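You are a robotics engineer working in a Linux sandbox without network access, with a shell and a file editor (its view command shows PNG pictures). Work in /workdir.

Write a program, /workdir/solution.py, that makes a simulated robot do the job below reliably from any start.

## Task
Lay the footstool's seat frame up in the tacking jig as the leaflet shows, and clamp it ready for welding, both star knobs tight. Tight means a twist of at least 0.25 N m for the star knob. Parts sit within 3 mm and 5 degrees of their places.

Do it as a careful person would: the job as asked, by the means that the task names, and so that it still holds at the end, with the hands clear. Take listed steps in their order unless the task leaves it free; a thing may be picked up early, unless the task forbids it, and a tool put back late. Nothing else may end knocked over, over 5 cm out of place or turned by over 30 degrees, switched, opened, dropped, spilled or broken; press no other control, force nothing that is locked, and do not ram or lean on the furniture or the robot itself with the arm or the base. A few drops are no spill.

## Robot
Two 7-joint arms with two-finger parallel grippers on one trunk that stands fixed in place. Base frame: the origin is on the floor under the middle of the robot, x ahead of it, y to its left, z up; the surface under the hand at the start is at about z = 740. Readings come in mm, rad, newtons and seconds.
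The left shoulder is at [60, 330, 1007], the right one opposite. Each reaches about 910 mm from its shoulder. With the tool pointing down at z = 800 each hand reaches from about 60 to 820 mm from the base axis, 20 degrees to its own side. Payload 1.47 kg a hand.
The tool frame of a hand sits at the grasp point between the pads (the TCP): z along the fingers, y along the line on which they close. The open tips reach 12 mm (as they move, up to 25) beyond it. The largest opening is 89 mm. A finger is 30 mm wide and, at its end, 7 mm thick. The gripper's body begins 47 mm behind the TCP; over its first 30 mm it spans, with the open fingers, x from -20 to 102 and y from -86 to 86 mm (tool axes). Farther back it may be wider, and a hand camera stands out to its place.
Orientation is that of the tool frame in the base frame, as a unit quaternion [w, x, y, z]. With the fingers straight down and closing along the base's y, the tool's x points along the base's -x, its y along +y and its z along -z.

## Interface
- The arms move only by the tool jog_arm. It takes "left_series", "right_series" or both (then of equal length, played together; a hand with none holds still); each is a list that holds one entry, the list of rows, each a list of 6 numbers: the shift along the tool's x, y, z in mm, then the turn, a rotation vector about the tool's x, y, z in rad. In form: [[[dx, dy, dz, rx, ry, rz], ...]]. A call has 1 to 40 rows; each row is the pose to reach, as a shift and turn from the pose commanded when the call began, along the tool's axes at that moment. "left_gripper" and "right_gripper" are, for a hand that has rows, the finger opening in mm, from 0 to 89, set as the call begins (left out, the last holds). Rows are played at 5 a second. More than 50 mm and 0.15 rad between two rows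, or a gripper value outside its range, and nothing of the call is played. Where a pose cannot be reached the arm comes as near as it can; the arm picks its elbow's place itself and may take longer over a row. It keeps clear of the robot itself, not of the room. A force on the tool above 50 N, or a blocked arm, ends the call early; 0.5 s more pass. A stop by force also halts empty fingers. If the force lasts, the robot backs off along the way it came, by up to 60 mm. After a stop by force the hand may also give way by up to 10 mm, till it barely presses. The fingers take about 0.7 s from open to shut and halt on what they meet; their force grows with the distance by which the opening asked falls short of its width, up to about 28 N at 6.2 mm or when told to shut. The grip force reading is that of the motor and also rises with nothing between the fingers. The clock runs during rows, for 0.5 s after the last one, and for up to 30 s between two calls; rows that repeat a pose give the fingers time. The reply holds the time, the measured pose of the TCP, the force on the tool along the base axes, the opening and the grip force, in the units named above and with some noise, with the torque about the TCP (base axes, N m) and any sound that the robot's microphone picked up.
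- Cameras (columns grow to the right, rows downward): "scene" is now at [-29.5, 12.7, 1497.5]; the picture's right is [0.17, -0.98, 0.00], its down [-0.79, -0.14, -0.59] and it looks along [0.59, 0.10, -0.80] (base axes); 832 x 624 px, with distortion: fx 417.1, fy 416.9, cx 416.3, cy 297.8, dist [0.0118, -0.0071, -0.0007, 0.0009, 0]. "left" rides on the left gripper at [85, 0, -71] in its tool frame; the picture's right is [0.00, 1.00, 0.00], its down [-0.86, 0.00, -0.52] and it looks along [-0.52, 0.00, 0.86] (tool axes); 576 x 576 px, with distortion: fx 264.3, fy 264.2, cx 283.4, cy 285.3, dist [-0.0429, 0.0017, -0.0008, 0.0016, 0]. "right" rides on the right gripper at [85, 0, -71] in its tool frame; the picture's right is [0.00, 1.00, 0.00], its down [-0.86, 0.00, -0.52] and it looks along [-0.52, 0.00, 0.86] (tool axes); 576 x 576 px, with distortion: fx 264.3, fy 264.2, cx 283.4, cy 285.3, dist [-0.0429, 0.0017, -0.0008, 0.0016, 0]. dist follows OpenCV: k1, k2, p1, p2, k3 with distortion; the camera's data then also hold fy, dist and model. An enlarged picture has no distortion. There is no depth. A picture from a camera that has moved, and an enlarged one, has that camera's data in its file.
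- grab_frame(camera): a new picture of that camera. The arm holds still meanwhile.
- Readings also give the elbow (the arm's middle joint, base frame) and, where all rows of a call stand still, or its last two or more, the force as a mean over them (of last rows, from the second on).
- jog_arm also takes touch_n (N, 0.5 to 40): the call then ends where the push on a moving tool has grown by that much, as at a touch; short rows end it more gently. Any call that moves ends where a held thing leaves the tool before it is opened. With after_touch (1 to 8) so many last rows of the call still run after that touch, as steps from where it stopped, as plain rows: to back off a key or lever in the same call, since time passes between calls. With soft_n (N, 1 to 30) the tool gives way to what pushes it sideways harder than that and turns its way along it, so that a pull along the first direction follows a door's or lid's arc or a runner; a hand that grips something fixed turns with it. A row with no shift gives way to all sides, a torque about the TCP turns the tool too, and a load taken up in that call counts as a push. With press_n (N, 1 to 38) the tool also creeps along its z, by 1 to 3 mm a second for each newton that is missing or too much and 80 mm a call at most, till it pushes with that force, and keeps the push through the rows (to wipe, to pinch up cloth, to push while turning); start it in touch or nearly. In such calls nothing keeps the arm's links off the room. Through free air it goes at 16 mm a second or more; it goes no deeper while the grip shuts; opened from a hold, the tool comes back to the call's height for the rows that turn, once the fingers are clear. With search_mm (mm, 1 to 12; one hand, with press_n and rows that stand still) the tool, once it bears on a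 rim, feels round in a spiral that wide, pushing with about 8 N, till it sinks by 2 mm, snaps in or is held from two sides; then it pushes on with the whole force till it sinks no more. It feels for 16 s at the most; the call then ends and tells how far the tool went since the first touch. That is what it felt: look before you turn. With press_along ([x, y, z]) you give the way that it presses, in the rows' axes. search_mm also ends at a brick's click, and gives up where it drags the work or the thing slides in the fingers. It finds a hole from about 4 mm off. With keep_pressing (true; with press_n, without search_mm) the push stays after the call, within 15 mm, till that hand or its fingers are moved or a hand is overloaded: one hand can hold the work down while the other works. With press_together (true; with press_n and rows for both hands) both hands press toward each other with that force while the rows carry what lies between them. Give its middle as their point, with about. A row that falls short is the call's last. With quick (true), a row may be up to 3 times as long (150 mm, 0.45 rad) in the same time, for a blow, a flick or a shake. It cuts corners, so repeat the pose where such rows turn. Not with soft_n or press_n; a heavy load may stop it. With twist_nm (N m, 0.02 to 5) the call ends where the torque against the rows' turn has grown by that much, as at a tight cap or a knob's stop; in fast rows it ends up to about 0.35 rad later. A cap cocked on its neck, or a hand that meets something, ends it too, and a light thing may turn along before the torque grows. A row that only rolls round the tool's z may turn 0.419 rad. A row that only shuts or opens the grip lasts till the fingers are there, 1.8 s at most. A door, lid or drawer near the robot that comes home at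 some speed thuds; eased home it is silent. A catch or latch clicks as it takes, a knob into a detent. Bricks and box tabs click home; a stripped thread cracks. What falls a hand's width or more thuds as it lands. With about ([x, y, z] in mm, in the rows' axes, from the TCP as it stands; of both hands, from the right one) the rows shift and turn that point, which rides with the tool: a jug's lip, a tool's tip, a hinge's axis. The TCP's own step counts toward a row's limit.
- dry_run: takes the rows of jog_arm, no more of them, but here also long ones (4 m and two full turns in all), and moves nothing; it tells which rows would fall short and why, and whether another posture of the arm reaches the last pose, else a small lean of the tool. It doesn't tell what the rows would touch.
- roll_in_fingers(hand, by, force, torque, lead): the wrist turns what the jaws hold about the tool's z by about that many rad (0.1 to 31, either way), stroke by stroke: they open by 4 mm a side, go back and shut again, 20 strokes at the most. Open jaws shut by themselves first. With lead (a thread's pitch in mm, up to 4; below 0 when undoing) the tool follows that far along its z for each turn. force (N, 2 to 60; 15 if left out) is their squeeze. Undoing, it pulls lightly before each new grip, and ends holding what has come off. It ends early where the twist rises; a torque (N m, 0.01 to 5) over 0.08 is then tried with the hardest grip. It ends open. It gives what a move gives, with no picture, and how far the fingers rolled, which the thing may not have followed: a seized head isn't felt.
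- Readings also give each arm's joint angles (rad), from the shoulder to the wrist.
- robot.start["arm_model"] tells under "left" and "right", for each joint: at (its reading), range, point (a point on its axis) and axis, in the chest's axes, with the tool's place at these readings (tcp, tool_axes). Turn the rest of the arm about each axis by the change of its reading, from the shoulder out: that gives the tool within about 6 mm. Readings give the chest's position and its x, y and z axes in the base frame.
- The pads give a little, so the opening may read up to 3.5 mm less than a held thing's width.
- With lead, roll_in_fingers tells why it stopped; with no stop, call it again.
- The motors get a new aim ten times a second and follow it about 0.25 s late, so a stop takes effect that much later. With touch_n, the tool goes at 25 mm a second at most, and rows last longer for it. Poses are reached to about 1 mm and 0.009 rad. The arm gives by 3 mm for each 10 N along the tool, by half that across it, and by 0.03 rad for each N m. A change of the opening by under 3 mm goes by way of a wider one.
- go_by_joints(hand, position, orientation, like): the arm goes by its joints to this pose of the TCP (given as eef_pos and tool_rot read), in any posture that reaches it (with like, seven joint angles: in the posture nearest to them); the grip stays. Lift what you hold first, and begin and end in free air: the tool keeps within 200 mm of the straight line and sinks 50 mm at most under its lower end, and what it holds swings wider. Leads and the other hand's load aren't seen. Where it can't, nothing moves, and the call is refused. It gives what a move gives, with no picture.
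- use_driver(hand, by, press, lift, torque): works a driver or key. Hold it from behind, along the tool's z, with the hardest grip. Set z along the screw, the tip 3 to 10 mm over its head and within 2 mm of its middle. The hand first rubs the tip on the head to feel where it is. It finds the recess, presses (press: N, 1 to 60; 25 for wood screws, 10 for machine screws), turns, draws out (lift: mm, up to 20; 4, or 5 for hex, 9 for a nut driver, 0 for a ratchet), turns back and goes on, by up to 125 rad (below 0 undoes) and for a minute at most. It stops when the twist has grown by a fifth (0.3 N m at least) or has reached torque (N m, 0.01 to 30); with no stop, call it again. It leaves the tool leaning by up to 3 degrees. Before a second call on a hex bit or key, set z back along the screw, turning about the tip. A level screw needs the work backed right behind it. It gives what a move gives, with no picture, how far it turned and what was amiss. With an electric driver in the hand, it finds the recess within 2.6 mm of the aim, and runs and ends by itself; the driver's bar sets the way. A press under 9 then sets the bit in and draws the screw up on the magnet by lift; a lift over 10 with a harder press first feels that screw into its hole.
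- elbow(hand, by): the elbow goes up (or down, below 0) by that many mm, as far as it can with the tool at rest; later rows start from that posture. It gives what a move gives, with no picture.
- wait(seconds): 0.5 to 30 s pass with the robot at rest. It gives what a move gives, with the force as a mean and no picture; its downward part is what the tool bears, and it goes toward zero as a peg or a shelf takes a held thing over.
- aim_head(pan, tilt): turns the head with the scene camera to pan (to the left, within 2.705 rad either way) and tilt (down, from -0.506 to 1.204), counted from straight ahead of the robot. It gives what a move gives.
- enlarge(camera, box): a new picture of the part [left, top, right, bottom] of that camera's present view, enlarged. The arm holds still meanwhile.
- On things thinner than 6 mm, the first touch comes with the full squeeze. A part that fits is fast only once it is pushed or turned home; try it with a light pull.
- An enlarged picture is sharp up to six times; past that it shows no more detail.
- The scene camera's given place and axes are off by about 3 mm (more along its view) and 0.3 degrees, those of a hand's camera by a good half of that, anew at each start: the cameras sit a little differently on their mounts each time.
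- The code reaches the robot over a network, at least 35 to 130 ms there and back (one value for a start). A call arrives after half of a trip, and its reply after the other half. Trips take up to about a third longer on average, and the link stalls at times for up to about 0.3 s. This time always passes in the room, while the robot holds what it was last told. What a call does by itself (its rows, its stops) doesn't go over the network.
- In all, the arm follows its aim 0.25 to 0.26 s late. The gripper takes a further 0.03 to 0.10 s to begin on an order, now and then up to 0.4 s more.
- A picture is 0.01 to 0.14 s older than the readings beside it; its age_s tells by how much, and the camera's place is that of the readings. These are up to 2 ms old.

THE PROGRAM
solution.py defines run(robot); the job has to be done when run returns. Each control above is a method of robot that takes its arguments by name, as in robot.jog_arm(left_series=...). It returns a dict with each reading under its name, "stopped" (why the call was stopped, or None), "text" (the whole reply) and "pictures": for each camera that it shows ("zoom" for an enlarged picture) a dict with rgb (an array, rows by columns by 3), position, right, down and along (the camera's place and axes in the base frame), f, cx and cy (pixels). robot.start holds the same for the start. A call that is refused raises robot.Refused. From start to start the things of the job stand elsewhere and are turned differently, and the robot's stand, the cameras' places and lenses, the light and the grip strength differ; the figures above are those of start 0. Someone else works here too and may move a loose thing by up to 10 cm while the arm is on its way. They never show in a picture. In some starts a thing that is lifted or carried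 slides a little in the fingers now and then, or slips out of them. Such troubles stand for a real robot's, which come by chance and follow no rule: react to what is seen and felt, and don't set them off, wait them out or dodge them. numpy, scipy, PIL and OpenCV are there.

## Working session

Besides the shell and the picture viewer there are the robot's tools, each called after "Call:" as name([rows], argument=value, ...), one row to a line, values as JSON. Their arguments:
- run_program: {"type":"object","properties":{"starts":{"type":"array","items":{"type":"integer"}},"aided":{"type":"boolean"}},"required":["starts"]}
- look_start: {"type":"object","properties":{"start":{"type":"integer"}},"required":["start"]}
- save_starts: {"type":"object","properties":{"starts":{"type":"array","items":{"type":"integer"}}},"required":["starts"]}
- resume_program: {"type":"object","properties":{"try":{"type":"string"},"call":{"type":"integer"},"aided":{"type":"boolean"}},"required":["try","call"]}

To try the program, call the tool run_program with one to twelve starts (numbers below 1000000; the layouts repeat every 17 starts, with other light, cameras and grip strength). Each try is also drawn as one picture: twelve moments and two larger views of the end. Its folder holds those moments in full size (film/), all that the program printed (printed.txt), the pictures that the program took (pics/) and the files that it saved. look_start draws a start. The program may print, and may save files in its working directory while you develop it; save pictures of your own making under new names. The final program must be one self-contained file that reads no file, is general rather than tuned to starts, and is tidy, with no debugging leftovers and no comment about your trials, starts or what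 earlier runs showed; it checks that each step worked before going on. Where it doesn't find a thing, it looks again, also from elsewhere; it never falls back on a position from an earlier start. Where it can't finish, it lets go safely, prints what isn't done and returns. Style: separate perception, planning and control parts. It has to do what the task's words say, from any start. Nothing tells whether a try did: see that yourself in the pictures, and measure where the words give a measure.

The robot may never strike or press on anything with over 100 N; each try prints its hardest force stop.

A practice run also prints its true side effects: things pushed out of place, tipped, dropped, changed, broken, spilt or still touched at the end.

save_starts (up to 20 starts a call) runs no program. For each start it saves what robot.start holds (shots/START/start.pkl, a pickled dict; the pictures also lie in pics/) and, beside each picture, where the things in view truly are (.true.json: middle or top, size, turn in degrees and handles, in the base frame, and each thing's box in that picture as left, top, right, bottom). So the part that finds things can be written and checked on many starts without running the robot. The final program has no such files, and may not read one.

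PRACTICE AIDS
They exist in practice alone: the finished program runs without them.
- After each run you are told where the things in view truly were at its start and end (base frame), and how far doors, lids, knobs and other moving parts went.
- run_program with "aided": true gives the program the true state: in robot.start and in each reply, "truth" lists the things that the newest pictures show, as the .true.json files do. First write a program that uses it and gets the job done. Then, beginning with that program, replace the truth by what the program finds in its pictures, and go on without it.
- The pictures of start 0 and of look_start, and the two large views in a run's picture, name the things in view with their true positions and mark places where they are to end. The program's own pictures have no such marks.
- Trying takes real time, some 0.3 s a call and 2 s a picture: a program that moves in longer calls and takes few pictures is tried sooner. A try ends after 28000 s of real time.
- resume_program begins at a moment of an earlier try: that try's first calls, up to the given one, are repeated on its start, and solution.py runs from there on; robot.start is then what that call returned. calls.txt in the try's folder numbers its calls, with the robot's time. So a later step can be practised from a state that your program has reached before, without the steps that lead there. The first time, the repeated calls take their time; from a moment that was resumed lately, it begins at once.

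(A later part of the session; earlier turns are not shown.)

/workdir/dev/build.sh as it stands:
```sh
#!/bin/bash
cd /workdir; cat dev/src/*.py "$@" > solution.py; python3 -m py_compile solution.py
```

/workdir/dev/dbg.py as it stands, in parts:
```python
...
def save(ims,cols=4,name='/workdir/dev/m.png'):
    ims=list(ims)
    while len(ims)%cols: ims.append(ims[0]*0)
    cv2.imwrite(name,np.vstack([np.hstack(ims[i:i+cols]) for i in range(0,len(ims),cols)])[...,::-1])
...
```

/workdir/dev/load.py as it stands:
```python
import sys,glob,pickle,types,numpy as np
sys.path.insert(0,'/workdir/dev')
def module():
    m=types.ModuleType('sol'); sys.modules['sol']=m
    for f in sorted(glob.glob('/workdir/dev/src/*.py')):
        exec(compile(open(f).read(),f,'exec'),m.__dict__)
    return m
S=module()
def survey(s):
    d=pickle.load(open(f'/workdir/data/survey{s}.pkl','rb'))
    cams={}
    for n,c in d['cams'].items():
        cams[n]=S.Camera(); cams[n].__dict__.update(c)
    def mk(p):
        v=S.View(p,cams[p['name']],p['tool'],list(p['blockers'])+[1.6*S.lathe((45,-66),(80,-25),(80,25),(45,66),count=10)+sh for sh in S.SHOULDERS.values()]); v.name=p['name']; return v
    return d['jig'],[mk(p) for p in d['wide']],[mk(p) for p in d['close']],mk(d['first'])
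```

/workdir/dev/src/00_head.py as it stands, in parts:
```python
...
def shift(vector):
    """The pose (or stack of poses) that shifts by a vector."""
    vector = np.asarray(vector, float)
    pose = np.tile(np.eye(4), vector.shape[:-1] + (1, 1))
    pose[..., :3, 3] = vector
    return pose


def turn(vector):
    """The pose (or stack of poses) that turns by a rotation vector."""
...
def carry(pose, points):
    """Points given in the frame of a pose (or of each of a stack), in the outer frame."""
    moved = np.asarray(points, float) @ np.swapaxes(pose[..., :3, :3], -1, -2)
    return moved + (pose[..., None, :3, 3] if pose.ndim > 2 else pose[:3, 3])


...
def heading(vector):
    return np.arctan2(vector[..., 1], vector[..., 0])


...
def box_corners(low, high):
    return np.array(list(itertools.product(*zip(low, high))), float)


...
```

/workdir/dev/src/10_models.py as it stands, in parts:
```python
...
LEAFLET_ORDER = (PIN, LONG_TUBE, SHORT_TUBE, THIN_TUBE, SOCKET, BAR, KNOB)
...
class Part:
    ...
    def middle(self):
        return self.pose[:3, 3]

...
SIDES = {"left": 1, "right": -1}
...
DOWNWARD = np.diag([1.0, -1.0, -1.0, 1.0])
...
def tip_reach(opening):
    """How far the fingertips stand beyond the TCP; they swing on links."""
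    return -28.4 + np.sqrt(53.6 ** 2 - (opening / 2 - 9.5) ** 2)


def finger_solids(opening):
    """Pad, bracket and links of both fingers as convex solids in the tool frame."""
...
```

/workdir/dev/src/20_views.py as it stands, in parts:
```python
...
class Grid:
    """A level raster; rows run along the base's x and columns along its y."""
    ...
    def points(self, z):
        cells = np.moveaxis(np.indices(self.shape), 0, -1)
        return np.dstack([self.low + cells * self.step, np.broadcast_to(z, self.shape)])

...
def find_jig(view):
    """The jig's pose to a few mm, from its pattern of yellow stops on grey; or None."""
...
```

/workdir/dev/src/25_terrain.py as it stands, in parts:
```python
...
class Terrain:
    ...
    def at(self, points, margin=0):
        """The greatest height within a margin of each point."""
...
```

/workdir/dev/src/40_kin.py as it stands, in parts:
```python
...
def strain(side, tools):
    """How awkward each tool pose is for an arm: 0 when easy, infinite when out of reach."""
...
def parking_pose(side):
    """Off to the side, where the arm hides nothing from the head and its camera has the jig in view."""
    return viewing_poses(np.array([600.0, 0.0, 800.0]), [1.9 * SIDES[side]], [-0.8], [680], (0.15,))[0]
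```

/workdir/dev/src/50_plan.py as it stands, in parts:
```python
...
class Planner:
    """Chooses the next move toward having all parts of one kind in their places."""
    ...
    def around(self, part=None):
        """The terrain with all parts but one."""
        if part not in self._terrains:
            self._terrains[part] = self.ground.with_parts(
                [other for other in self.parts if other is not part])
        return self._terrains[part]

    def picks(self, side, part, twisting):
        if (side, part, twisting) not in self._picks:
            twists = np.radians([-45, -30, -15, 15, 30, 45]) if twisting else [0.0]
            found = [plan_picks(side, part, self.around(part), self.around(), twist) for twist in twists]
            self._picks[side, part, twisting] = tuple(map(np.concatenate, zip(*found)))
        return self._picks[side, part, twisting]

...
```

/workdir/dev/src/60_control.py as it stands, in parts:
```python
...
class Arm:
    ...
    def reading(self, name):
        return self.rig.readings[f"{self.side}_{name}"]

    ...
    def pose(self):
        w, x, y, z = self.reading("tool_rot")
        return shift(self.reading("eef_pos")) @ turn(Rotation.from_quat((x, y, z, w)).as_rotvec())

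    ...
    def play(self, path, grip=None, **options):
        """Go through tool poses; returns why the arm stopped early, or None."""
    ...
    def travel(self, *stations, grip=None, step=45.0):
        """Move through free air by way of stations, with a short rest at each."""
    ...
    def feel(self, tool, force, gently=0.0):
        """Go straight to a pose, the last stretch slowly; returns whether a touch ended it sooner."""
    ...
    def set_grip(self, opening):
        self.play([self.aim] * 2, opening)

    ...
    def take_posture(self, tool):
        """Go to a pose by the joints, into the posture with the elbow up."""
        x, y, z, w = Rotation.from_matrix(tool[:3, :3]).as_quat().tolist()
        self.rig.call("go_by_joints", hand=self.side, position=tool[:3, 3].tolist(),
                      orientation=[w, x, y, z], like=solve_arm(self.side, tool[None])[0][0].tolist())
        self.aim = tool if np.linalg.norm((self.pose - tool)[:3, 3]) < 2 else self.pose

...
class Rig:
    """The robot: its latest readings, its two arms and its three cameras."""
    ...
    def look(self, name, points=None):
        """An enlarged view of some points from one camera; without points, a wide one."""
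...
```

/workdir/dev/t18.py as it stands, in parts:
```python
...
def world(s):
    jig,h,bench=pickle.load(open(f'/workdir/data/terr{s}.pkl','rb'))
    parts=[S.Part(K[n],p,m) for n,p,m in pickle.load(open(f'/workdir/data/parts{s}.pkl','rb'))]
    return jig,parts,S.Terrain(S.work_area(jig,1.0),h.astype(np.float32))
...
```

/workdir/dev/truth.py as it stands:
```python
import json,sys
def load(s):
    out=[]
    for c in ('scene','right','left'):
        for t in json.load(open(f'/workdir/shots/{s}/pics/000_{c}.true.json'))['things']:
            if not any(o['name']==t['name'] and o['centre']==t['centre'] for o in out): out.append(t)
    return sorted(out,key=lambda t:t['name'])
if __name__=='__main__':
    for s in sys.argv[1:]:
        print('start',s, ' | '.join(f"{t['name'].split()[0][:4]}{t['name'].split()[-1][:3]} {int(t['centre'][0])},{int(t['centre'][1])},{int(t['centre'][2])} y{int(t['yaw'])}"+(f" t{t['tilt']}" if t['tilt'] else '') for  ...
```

View /workdir/dev/m.png

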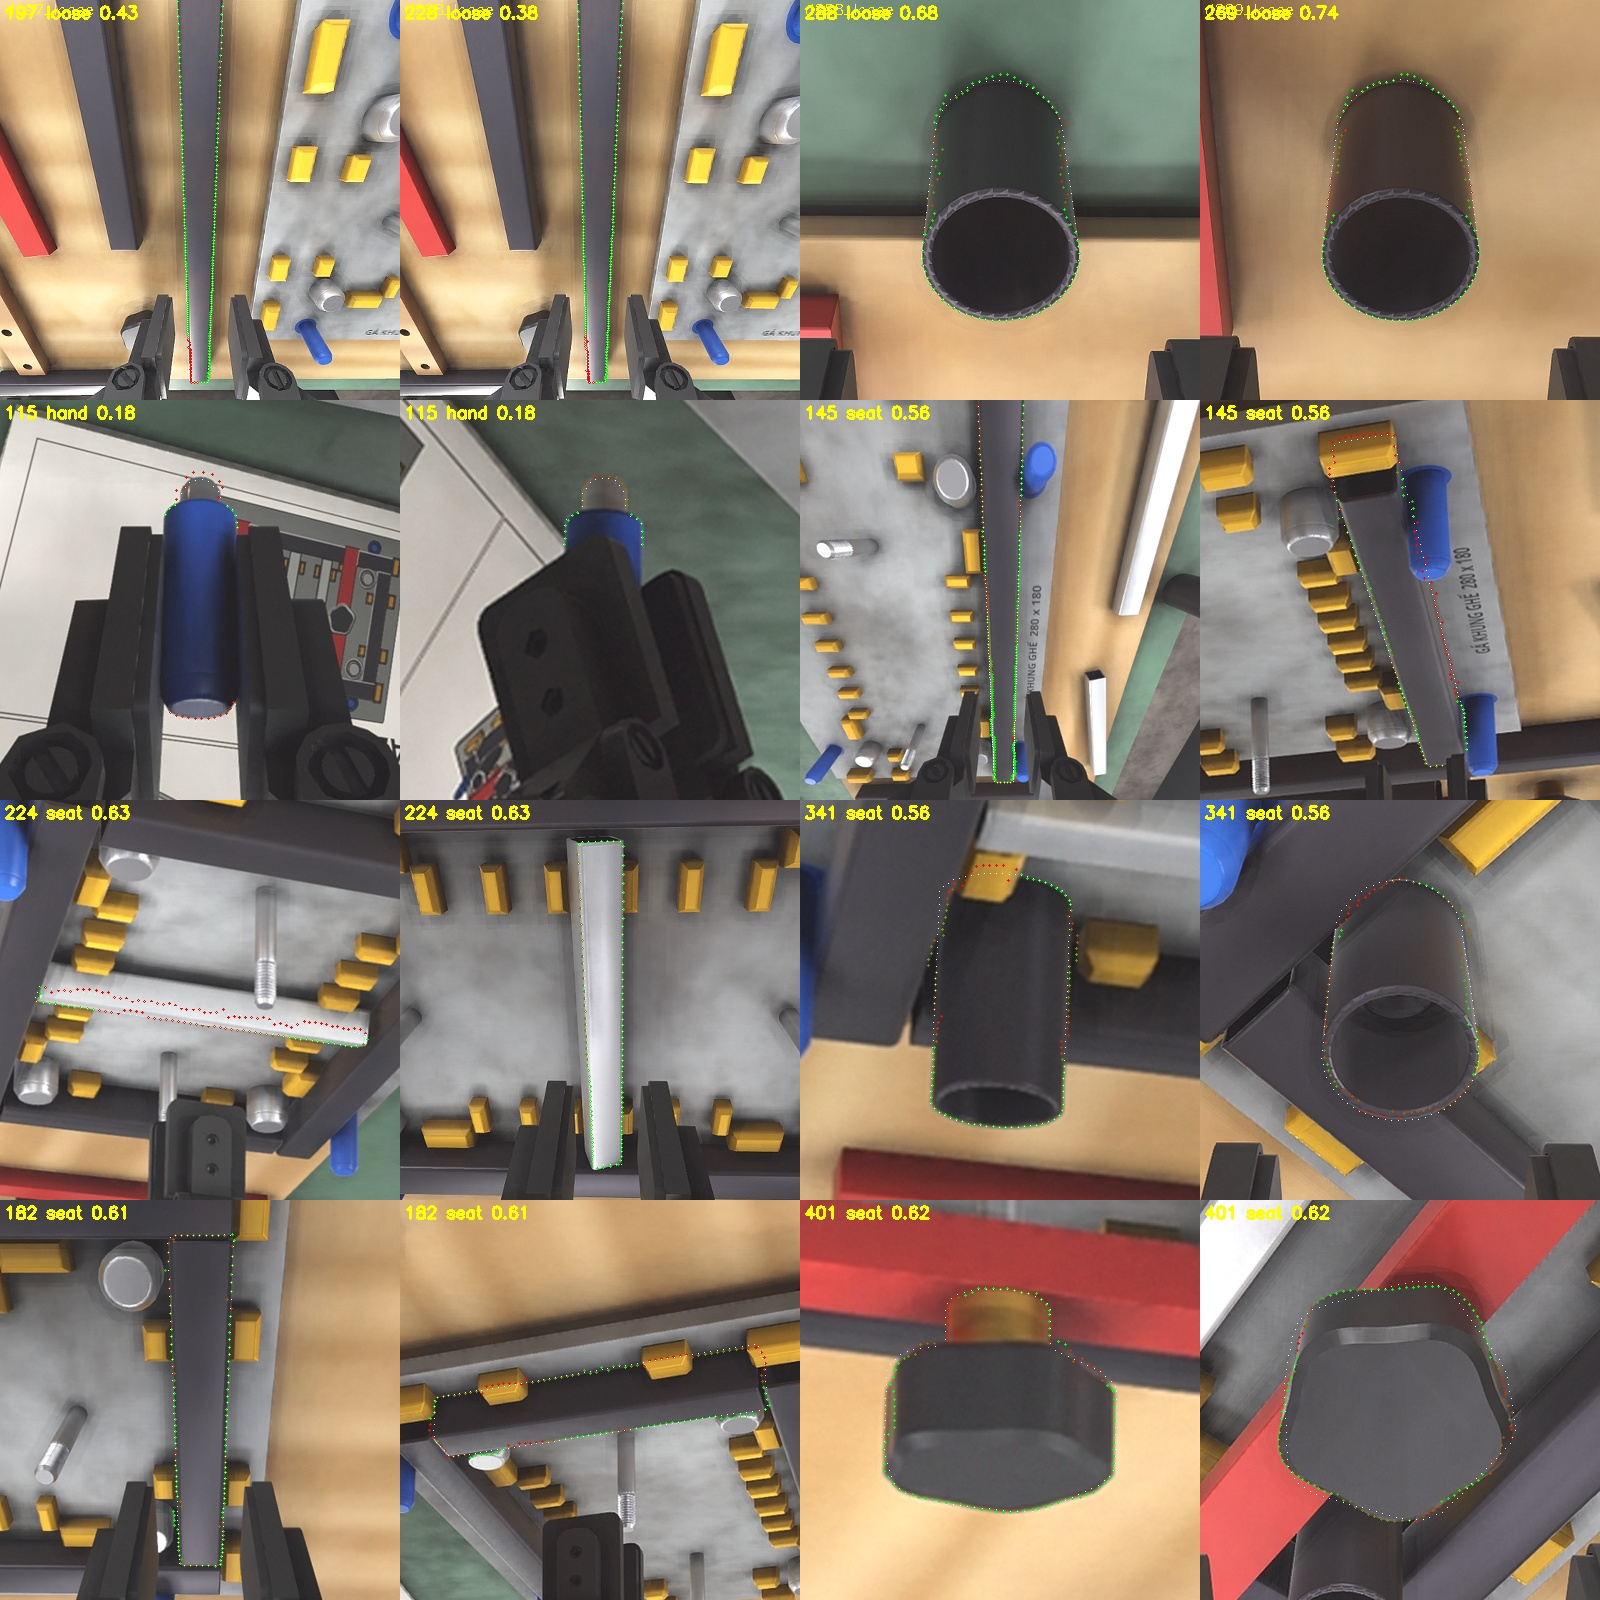

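```bash
cd /workdir/dev; cat t10.py; cp -r ../data/parts0.pkl /tmp/; mkdir -p ../data/old; cp ../data/parts*.pkl ../data/old/; cat > t20.py <<'EOF'
from t18 import *
cases=[(3,754,-512),(4,443,434),(6,476,446),(8,641,543),(8,599,546),(10,568,452),(11,563,445),(13,718,-500),(14,749,175),(16,415,550)]
ims=[]
for s,x,y in cases:
    jig,parts,ground=world(s)
    p=min(parts,key=lambda p:np.hypot(p.middle[0]-x,p.middle[1]-y))
    parts=[q for q in parts if S.LEAFLET_ORDER.index(q.kind)>=S.LEAFLET_ORDER.index(p.kind)]
    pl=S.Planner(jig,ground,parts)
    o=[]
    for side in S.SIDES:
        t,h,op,c=pl.picks(side,p,False)
        if len(t): o.append(f'{side} n{len(t)} best {c.min():.1f} tilts {sorted(set(int(round(np.degrees(np.arcsin(a[:3,2]@p.pose[:3,0 if p.kind.is_rod else 2])))) for a in t))}')
    print(s,p.kind.name,p.middle.round(),'axis',p.pose[:3,0 if p.kind.is_rod else 2].round(2),o)
    g=S.Grid(p.middle-150,p.middle+150,1.0); h=pl.around().at(g.points(0.))[::-1,::-1]
    im=cv2.applyColorMap(np.clip((h-730)*3,0,255).astype(np.uint8),cv2.COLORMAP_TURBO)[...,::-1].copy(); cv2.putText(im,str(s),(5,25),0,.9,(255,255,255),2); ims.append(im)
save(ims,5)
EOF
python3 t20.py
```

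```text
from load import *
import truth,time,cv2
def run(s,verbose=False):
    jig,wide,close,first=survey(s)
    t0=time.time()
    bench=S.find_bench(wide,jig)
    g=S.work_area(jig,1.0)
    ter=S.Terrain(g,np.zeros(g.shape,np.float32)).with_solids([bench]+[S.carry(jig,x) for x in S.JIG_SOLIDS])
    cands=found=S.find_parts({k:len(k.places) for k in S.LEAFLET_ORDER},wide,ter,S.work_area(jig,2.5))
    T=truth.load(s); errs=[]; used=set(); msg=''
    for t in T:
        c=[p for p in found if p.kind.name in t['name']]
        p=min(c,key=lambda p:np.linalg.norm(p.middle-t['centre'])) if c else None
        e=p.middle-t['centre'] if p else np.full(3,99)
        if np.abs(e).max()>1.5: msg+=f"\n   BAD {t['name']} {t['centre']} t{t['tilt']} {e.round(1)}"
        else: errs.append(e); used.add(id(p))
    rest=[f"{p.kind.name[-4:]}{'L' if p.is_lying else ''} {p.middle.round().astype(int)} {p.match:.2f}" for p in found if id(p) not in used]
    rej=[p for p in cands if not any(S.overlap(p,q) and q.kind is p.kind and q.is_lying==p.is_lying for q in found)]
    r=max(rej,key=lambda p:p.match); w=min(found,key=lambda p:p.match)
    print(s,len(found),f'{time.time()-t0:.0f}s n{len(cands)} std',np.std(errs,0).round(2),f'worst {w.kind.name} {w.match:.2f} rej {r.kind.name} {r.middle.round()} {r.match:.2f}',rest,msg,flush=True)
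    pickle.dump([(p.kind.name,p.pose,p.match) for p in found],open(f'/workdir/data/parts{s}.pkl','wb'))
    return (bench[:,:2]-jig[:2,3]).round()
if __name__=='__main__':
  for s in map(int,sys.argv[1:]): b=run(s)
3 star knob [ 754. -512.  758.] axis [1.   0.05 0.  ] ['right n243 best 0.4 tilts [5, 10, 15, 20, 25, 30, 55, 60, 65]']
4 clamp bar [443. 434. 746.] axis [ 1.   -0.04  0.  ] []
6 stop pin [476. 446. 747.] axis [ 0.1   0.99 -0.  ] ['left n10 best 1.1 tilts [15, 20, 25, 30, 35, 40]']
8 stop pin [641. 543. 747.] axis [ 0.13  0.99 -0.  ] ['left n10 best 2.5 tilts [15, 20, 25, 30, 35, 40]']
8 star knob [599. 546. 758.] axis [-0.03  1.    0.  ] ['left n342 best 0.5 tilts [5, 10, 15, 20, 25, 30, 35, 40, 45, 50, 55, 60, 65]']
10 star knob [568. 452. 758.] axis [-0.01  1.    0.  ] ['left n439 best 0.4 tilts [-5, 0, 5, 10, 15, 20, 25, 30, 35, 40, 45, 50, 55, 60, 65]']
11 star knob [563. 445. 758.] axis [-0.01  1.    0.  ] ['left n436 best 0.4 tilts [-5, 0, 5, 10, 15, 20, 25, 30, 35, 40, 45, 50, 55, 60, 65]']
13 thin tube [ 718. -500.  748.] axis [-1.    0.03 -0.  ] []
14 stop pin [749. 175. 747.] axis [ 1.   -0.02 -0.  ] ['left n3 best 4.0 tilts [25]']
16 stop pin [415. 550. 747.] axis [-0.03  1.   -0.  ] ['left n72 best 0.7 tilts [5, 10, 15, 20, 25, 30, 35, 40, 45, 50, 55, 60]']
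```

View /workdir/dev/m.png

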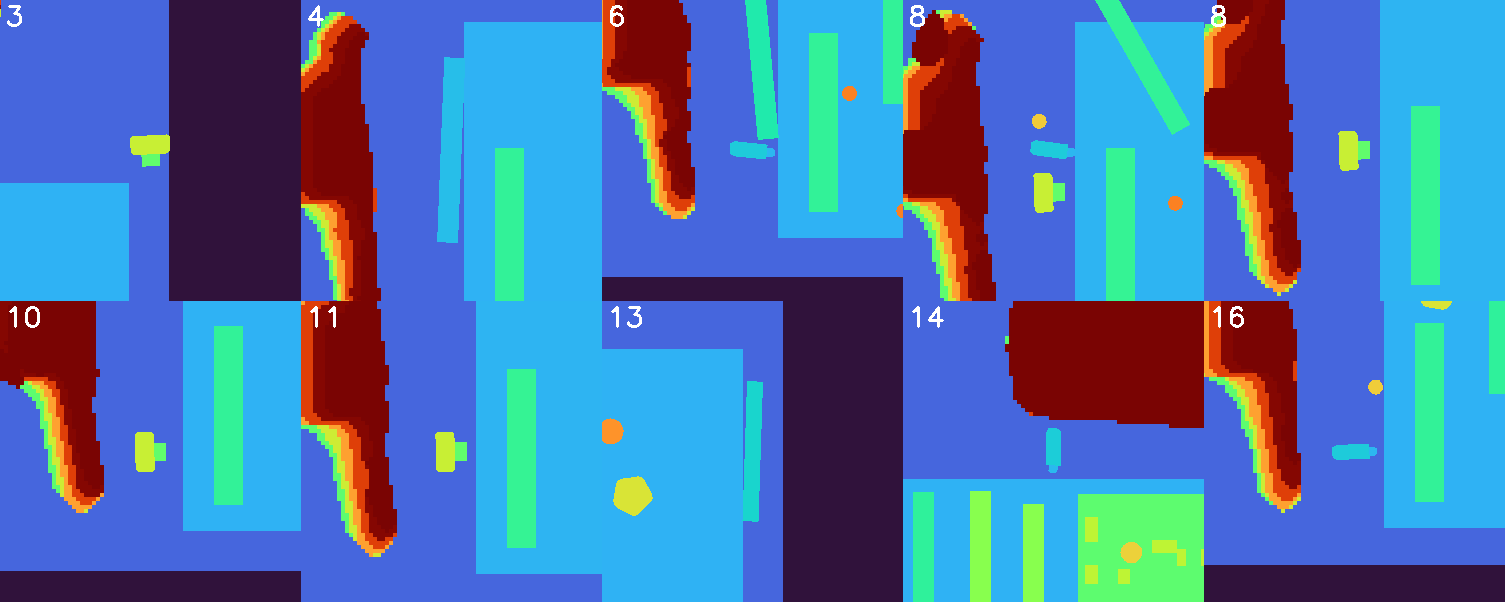

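```bash
cd /workdir/dev; python3 - <<'EOF'
from t18 import *
for s,x,y in ((4,443,434),(13,718,-500)):
    jig,parts,ground=world(s)
    p=min(parts,key=lambda p:np.hypot(p.middle[0]-x,p.middle[1]-y)); print(p.middle.round(2),S.heading(p.pose[:3,0]),jig[:3,3])
EOF
cat > exp.py <<'EOF'

def run(robot):
    rig=Rig(robot)
    for side,arm in rig.arms.items(): arm.take_posture(parking_pose(side))
    jig=find_jig(rig.look('scene'))
    if jig[0,3]<500: side,c,yaw,w='left',np.array((443,434,746.)),-0.04,20
    else: side,c,yaw,w='right',np.array((718,-500,747.5)),-0.03,15
    arm=rig.arms[side]; other=[s for s in SIDES if s!=side][0]
    tool=shift((c[0],c[1],750+tip_reach(w)))@turn(yaw*Z)@DOWNWARD
    arm.travel(shift(120*Z)@tool,shift(40*Z)@tool,grip=w+10)
    print('touch',arm.feel(shift(-3*Z)@tool,2.0,10),(arm.pose-tool)[:3,3].round(1),arm.reading('contact_force'))
    arm.set_grip(0); print('grip',arm.opening,arm.reading('finger_force'),arm.reading('contact_force'),(arm.pose-tool)[:3,3].round(1))
    rig.look(side,c+box_corners((-40,-30,0),(40,30,20)))
    try:
        arm.travel(shift(15*Z)@tool,step=5.0); print('lift',arm.opening,arm.reading('contact_force'))
        rig.look(side,c+15*Z+box_corners((-40,-30,0),(40,30,20)))
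        arm.travel(shift((0,0,60))@tool,step=15.0)
        arm.travel(shift((-40,-SIDES[side]*120,90))@tool@turn(0.8*Z),shift((0,0,60))@tool); print('carry',arm.opening,arm.reading('contact_force'),arm.reading('wrist_torque'))
        arm.feel(shift((0,SIDES[side]*0,0))@tool,3.0,10)
        rig.look(side,c+box_corners((-40,-30,0),(40,30,20)))
    except Trouble as t: print(t)
    arm.set_grip(w+10); arm.travel(shift(60*Z)@arm.aim)
EOF
bash build.sh dev/exp.py
```

```text
[443.43 433.54 745.99] -0.03926931803101258 [440.04420729  -9.78554091 765.81650219]
[ 718.14 -499.95  747.73] 3.1096442386955867 [690.07725174 -59.72910062 765.91196157]
```

Call:
run_program(starts=[4,13], aided=true)

```text
start 4: the program ran to its end; ended at 24 s after 10 calls; force stops 0; side effects: none; picture: runs/012_start4/film.png
truly, at the start (base frame, mm): blue stop pin middle [232.0, 139.0, 762.0], turned -42.0 degrees; blue stop pin middle [269.0, 409.0, 772.0], turned -166.0 degrees; blue stop pin middle [214.0, 216.0, 762.0], turned -145.0 degrees; blue stop pin middle [208.0, 423.0, 762.0], turned -100.0 degrees; long tube middle [405.0, 195.0, 760.0], turned 0.0 degrees; short tube middle [321.0, 248.0, 760.0], turned 0.0 degrees; red clamp bar middle [443.0, 434.0, 746.0], turned -2.0 degrees; long tube middle [552.0, -370.0, 760.0], turned 3.0 degrees; short tube middle [532.0, 343.0, 760.0], turned -34.0 degrees; red clamp bar middle [465.0, -325.0, 756.0], turned 0.0 degrees; thin tube middle [223.0, -387.0, 747.0], turned 96.0 degrees; thin tube middle [489.0, -268.0, 757.0], turned 0.0 degrees; thin tube middle [277.0, -80.0, 757.0], turned -90.0 degrees; round leg socket middle [432.0, -435.0, 771.0], turned 113.0 degrees; round leg socket middle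 [241.0, -91.0, 771.0], turned -159.0 degrees; round leg socket middle [324.0, -394.0, 771.0], turned 43.0 degrees
truly, at the end (base frame, mm): blue stop pin middle [232.0, 139.0, 762.0], turned -42.0 degrees; blue stop pin middle [269.0, 409.0, 772.0], turned -166.0 degrees; blue stop pin middle [214.0, 216.0, 762.0], turned -145.0 degrees; blue stop pin middle [208.0, 423.0, 762.0], turned -100.0 degrees; long tube middle [405.0, 195.0, 760.0], turned 0.0 degrees; short tube middle [321.0, 248.0, 760.0], turned 0.0 degrees; red clamp bar middle [443.0, 434.0, 746.0], turned -2.0 degrees; long tube middle [552.0, -370.0, 760.0], turned 3.0 degrees; short tube middle [532.0, 343.0, 760.0], turned -34.0 degrees; red clamp bar middle [465.0, -325.0, 756.0], turned 0.0 degrees; thin tube middle [223.0, -387.0, 747.0], turned 96.0 degrees; thin tube middle [489.0, -268.0, 757.0], turned 0.0 degrees; thin tube middle [277.0, -80.0, 757.0], turned -90.0 degrees; round leg socket middle [432.0, -435.0, 771.0], turned 113.0 degrees; round leg socket middle [241.0, -91.0, 771.0], turned -159.0 degrees; round leg socket middle [324.0, -394.0, 771.0], turned 43.0 degrees
touch True [ 0.4  0.  -0.3] [-0.8, -0.2, 0.2]
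grip 0.0 19.3 [-0.4, -0.3, 3.5] [ 0.7 -0.2  1. ]
the left arm was stopped: stopped in row 3 (left hand): the held thing left the tool; the commanded pose is now the measured one

start 13: the program ran to its end; ended at 34 s after 15 calls; force stops 0; side effects: none; picture: runs/012_start13/film.png
truly, at the start (base frame, mm): blue stop pin middle [460.0, 173.0, 762.0], turned -91.0 degrees; blue stop pin middle [456.0, 88.0, 747.0], turned 90.0 degrees; blue stop pin middle [526.0, 88.0, 772.0], turned -140.0 degrees; blue stop pin middle [648.0, 361.0, 772.0], turned 37.0 degrees; long tube middle [691.0, 146.0, 760.0], turned 1.0 degrees; short tube middle [571.0, 198.0, 760.0], turned 0.0 degrees; red clamp bar middle [715.0, 255.0, 756.0], turned 0.0 degrees; long tube middle [655.0, -265.0, 760.0], turned 0.0 degrees; short tube middle [739.0, 198.0, 760.0], turned 0.0 degrees; red clamp bar middle [915.0, -396.0, 746.0], turned 71.0 degrees; thin tube middle [571.0, -318.0, 757.0], turned 0.0 degrees; thin tube middle [718.0, -500.0, 747.0], turned 178.0 degrees; thin tube middle [525.0, -173.0, 757.0], turned 111.0 degrees; round leg socket middle [540.0, -448.0, 771.0], turned 108.0 degrees; round leg socket middle [470.0, -344.0, 761.0], turned -179.0 degrees; round leg socket middle [738.0, -358.0, 771.0], turned 44.0 degrees
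truly, at the end (base frame, mm): blue stop pin middle [460.0, 173.0, 762.0], turned -91.0 degrees; blue stop pin middle [456.0, 88.0, 747.0], turned 90.0 degrees; blue stop pin middle [526.0, 88.0, 772.0], turned -140.0 degrees; blue stop pin middle [648.0, 361.0, 772.0], turned 37.0 degrees; long tube middle [691.0, 146.0, 760.0], turned 1.0 degrees; short tube middle [571.0, 198.0, 760.0], turned 0.0 degrees; red clamp bar middle [715.0, 255.0, 756.0], turned 0.0 degrees; long tube middle [655.0, -265.0, 760.0], turned 0.0 degrees; short tube middle [739.0, 198.0, 760.0], turned 0.0 degrees; red clamp bar middle [915.0, -396.0, 746.0], turned 71.0 degrees; thin tube middle [571.0, -318.0, 757.0], turned 0.0 degrees; thin tube middle [718.0, -500.0, 747.0], turned 178.0 degrees; thin tube middle [525.0, -173.0, 757.0], turned 111.0 degrees; round leg socket middle [540.0, -448.0, 771.0], turned 108.0 degrees; round leg socket middle [470.0, -344.0, 761.0], turned -179.0 degrees; round leg socket middle [738.0, -358.0, 771.0], turned 44.0 degrees
touch True [ 0.2  0.3 -0.1] [-0.4, 0.3, 0.1]
grip 14.8 28.3 [-1.2, -0.1, 0.8] [0.2 0.5 0.1]
lift 14.8 [0.2, 0.1, -1.4]
carry 14.8 [-0.9, 1.0, -0.8] [0.0, -0.01, 0.0]
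```

```bash
cd /workdir/dev; cat > exp.py <<'EOF'

def run(robot):
    rig=Rig(robot)
    for side,arm in rig.arms.items(): arm.take_posture(parking_pose(side))
    jig=find_jig(rig.look('scene'))
    if jig[0,3]<500: side,c,yaw,d,top,tilt='left',np.array((443,434,746.)),-0.04,np.array((0,22,0.)),752,0
    else: side,c,yaw,d,top,tilt='right',np.array((915,-396,746)),-0.1,np.array((-40,5,0.)),752,1.0
    arm=rig.arms[side]
    tool=turn(yaw*Z)@DOWNWARD@turn(tilt*Y)
    tips=carry(tool,np.vstack(finger_solids(0)[:1]+finger_solids(0)[4:5])); low=tips[tips[:,2]<tips[:,2].min()+0.1].mean(0)
    tool=shift((c[0],c[1],top)-low)@tool
    print(strain(side,tool))
    arm.travel(shift((-60,0,120))@tool,shift(30*Z)@tool,grip=0)
    print('touch',arm.feel(shift(-3*Z)@tool,2.0,10),(arm.pose-tool)[:3,3].round(1),arm.reading('contact_force'))
    a=arm.aim
    path=[a]*4+[shift(d*s)@a for s in np.linspace(0,1,12)]
    print(arm.play(path,press_n=8.0,press_along=(a[:3,:3].T@-Z).tolist()),(arm.pose-tool)[:3,3].round(1),arm.reading('contact_force'))
    arm.aim=arm.pose
    arm.travel(shift(60*Z)@arm.aim)
EOF
bash build.sh dev/exp.py
```

```text
(no output)
```

Call:
run_program(starts=[4,13], aided=true)

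```text
start 4: the program ran to its end; ended at 24 s after 7 calls; force stops 0; side effects: none; picture: runs/013_start4/film.png
truly, at the start (base frame, mm): blue stop pin middle [232.0, 139.0, 762.0], turned -42.0 degrees; blue stop pin middle [269.0, 409.0, 772.0], turned -166.0 degrees; blue stop pin middle [214.0, 216.0, 762.0], turned -145.0 degrees; blue stop pin middle [208.0, 423.0, 762.0], turned -100.0 degrees; long tube middle [405.0, 195.0, 760.0], turned 0.0 degrees; short tube middle [321.0, 248.0, 760.0], turned 0.0 degrees; red clamp bar middle [443.0, 434.0, 746.0], turned -2.0 degrees; long tube middle [552.0, -370.0, 760.0], turned 3.0 degrees; short tube middle [532.0, 343.0, 760.0], turned -34.0 degrees; red clamp bar middle [465.0, -325.0, 756.0], turned 0.0 degrees; thin tube middle [223.0, -387.0, 747.0], turned 96.0 degrees; thin tube middle [489.0, -268.0, 757.0], turned 0.0 degrees; thin tube middle [277.0, -80.0, 757.0], turned -90.0 degrees; round leg socket middle [432.0, -435.0, 771.0], turned 113.0 degrees; round leg socket middle [241.0, -91.0, 771.0], turned -159.0 degrees; round leg socket middle [324.0, -394.0, 771.0], turned 43.0 degrees
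truly, at the end (base frame, mm): blue stop pin middle [232.0, 139.0, 762.0], turned -42.0 degrees; blue stop pin middle [269.0, 409.0, 772.0], turned -166.0 degrees; blue stop pin middle [214.0, 216.0, 762.0], turned -145.0 degrees; blue stop pin middle [208.0, 423.0, 762.0], turned -100.0 degrees; long tube middle [405.0, 195.0, 760.0], turned 0.0 degrees; short tube middle [321.0, 248.0, 760.0], turned 0.0 degrees; red clamp bar middle [445.0, 455.0, 746.0], turned 2.0 degrees; long tube middle [552.0, -370.0, 760.0], turned 3.0 degrees; short tube middle [532.0, 343.0, 760.0], turned -34.0 degrees; red clamp bar middle [465.0, -325.0, 756.0], turned 0.0 degrees; thin tube middle [223.0, -387.0, 747.0], turned 96.0 degrees; thin tube middle [489.0, -268.0, 757.0], turned 0.0 degrees; thin tube middle [277.0, -80.0, 757.0], turned -90.0 degrees; round leg socket middle [432.0, -435.0, 771.0], turned 113.0 degrees; round leg socket middle [241.0, -91.0, 771.0], turned -159.0 degrees; round leg socket middle [324.0, -394.0, 771.0], turned 43.0 degrees
0.05719727576165829
touch True [ 0.6  0.2 -0.1] [-0.8, -0.2, 0.5]
None [ 2.4 20.4 -0.2] [0.2, -3.2, 8.8]

start 13: the program ran to its end; ended at 25 s after 7 calls; force stops 0; side effects: none; picture: runs/013_start13/film.png
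truly, at the start (base frame, mm): blue stop pin middle [460.0, 173.0, 762.0], turned -91.0 degrees; blue stop pin middle [456.0, 88.0, 747.0], turned 90.0 degrees; blue stop pin middle [526.0, 88.0, 772.0], turned -140.0 degrees; blue stop pin middle [648.0, 361.0, 772.0], turned 37.0 degrees; long tube middle [691.0, 146.0, 760.0], turned 1.0 degrees; short tube middle [571.0, 198.0, 760.0], turned 0.0 degrees; red clamp bar middle [715.0, 255.0, 756.0], turned 0.0 degrees; long tube middle [655.0, -265.0, 760.0], turned 0.0 degrees; short tube middle [739.0, 198.0, 760.0], turned 0.0 degrees; red clamp bar middle [915.0, -396.0, 746.0], turned 71.0 degrees; thin tube middle [571.0, -318.0, 757.0], turned 0.0 degrees; thin tube middle [718.0, -500.0, 747.0], turned 178.0 degrees; thin tube middle [525.0, -173.0, 757.0], turned 111.0 degrees; round leg socket middle [540.0, -448.0, 771.0], turned 108.0 degrees; round leg socket middle [470.0, -344.0, 761.0], turned -179.0 degrees; round leg socket middle [738.0, -358.0, 771.0], turned 44.0 degrees
truly, at the end (base frame, mm): blue stop pin middle [460.0, 173.0, 762.0], turned -91.0 degrees; blue stop pin middle [456.0, 88.0, 747.0], turned 90.0 degrees; blue stop pin middle [526.0, 88.0, 772.0], turned -140.0 degrees; blue stop pin middle [648.0, 361.0, 772.0], turned 37.0 degrees; long tube middle [691.0, 146.0, 760.0], turned 1.0 degrees; short tube middle [571.0, 198.0, 760.0], turned 0.0 degrees; red clamp bar middle [715.0, 255.0, 756.0], turned 0.0 degrees; long tube middle [655.0, -265.0, 760.0], turned 0.0 degrees; short tube middle [739.0, 198.0, 760.0], turned 0.0 degrees; red clamp bar middle [877.0, -391.0, 746.0], turned 73.0 degrees; thin tube middle [571.0, -318.0, 757.0], turned 0.0 degrees; thin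 tube middle [718.0, -500.0, 747.0], turned 178.0 degrees; thin tube middle [525.0, -173.0, 757.0], turned 111.0 degrees; round leg socket middle [540.0, -448.0, 771.0], turned 108.0 degrees; round leg socket middle [470.0, -344.0, 761.0], turned -179.0 degrees; round leg socket middle [731.0, -356.0, 771.0], turned 43.0 degrees
inf
touch True [-0.   0.  -1.1] [0.0, -0.2, 0.9]
None [-36.9   4.1  -1.2] [2.7, 0.0, 7.6]
```

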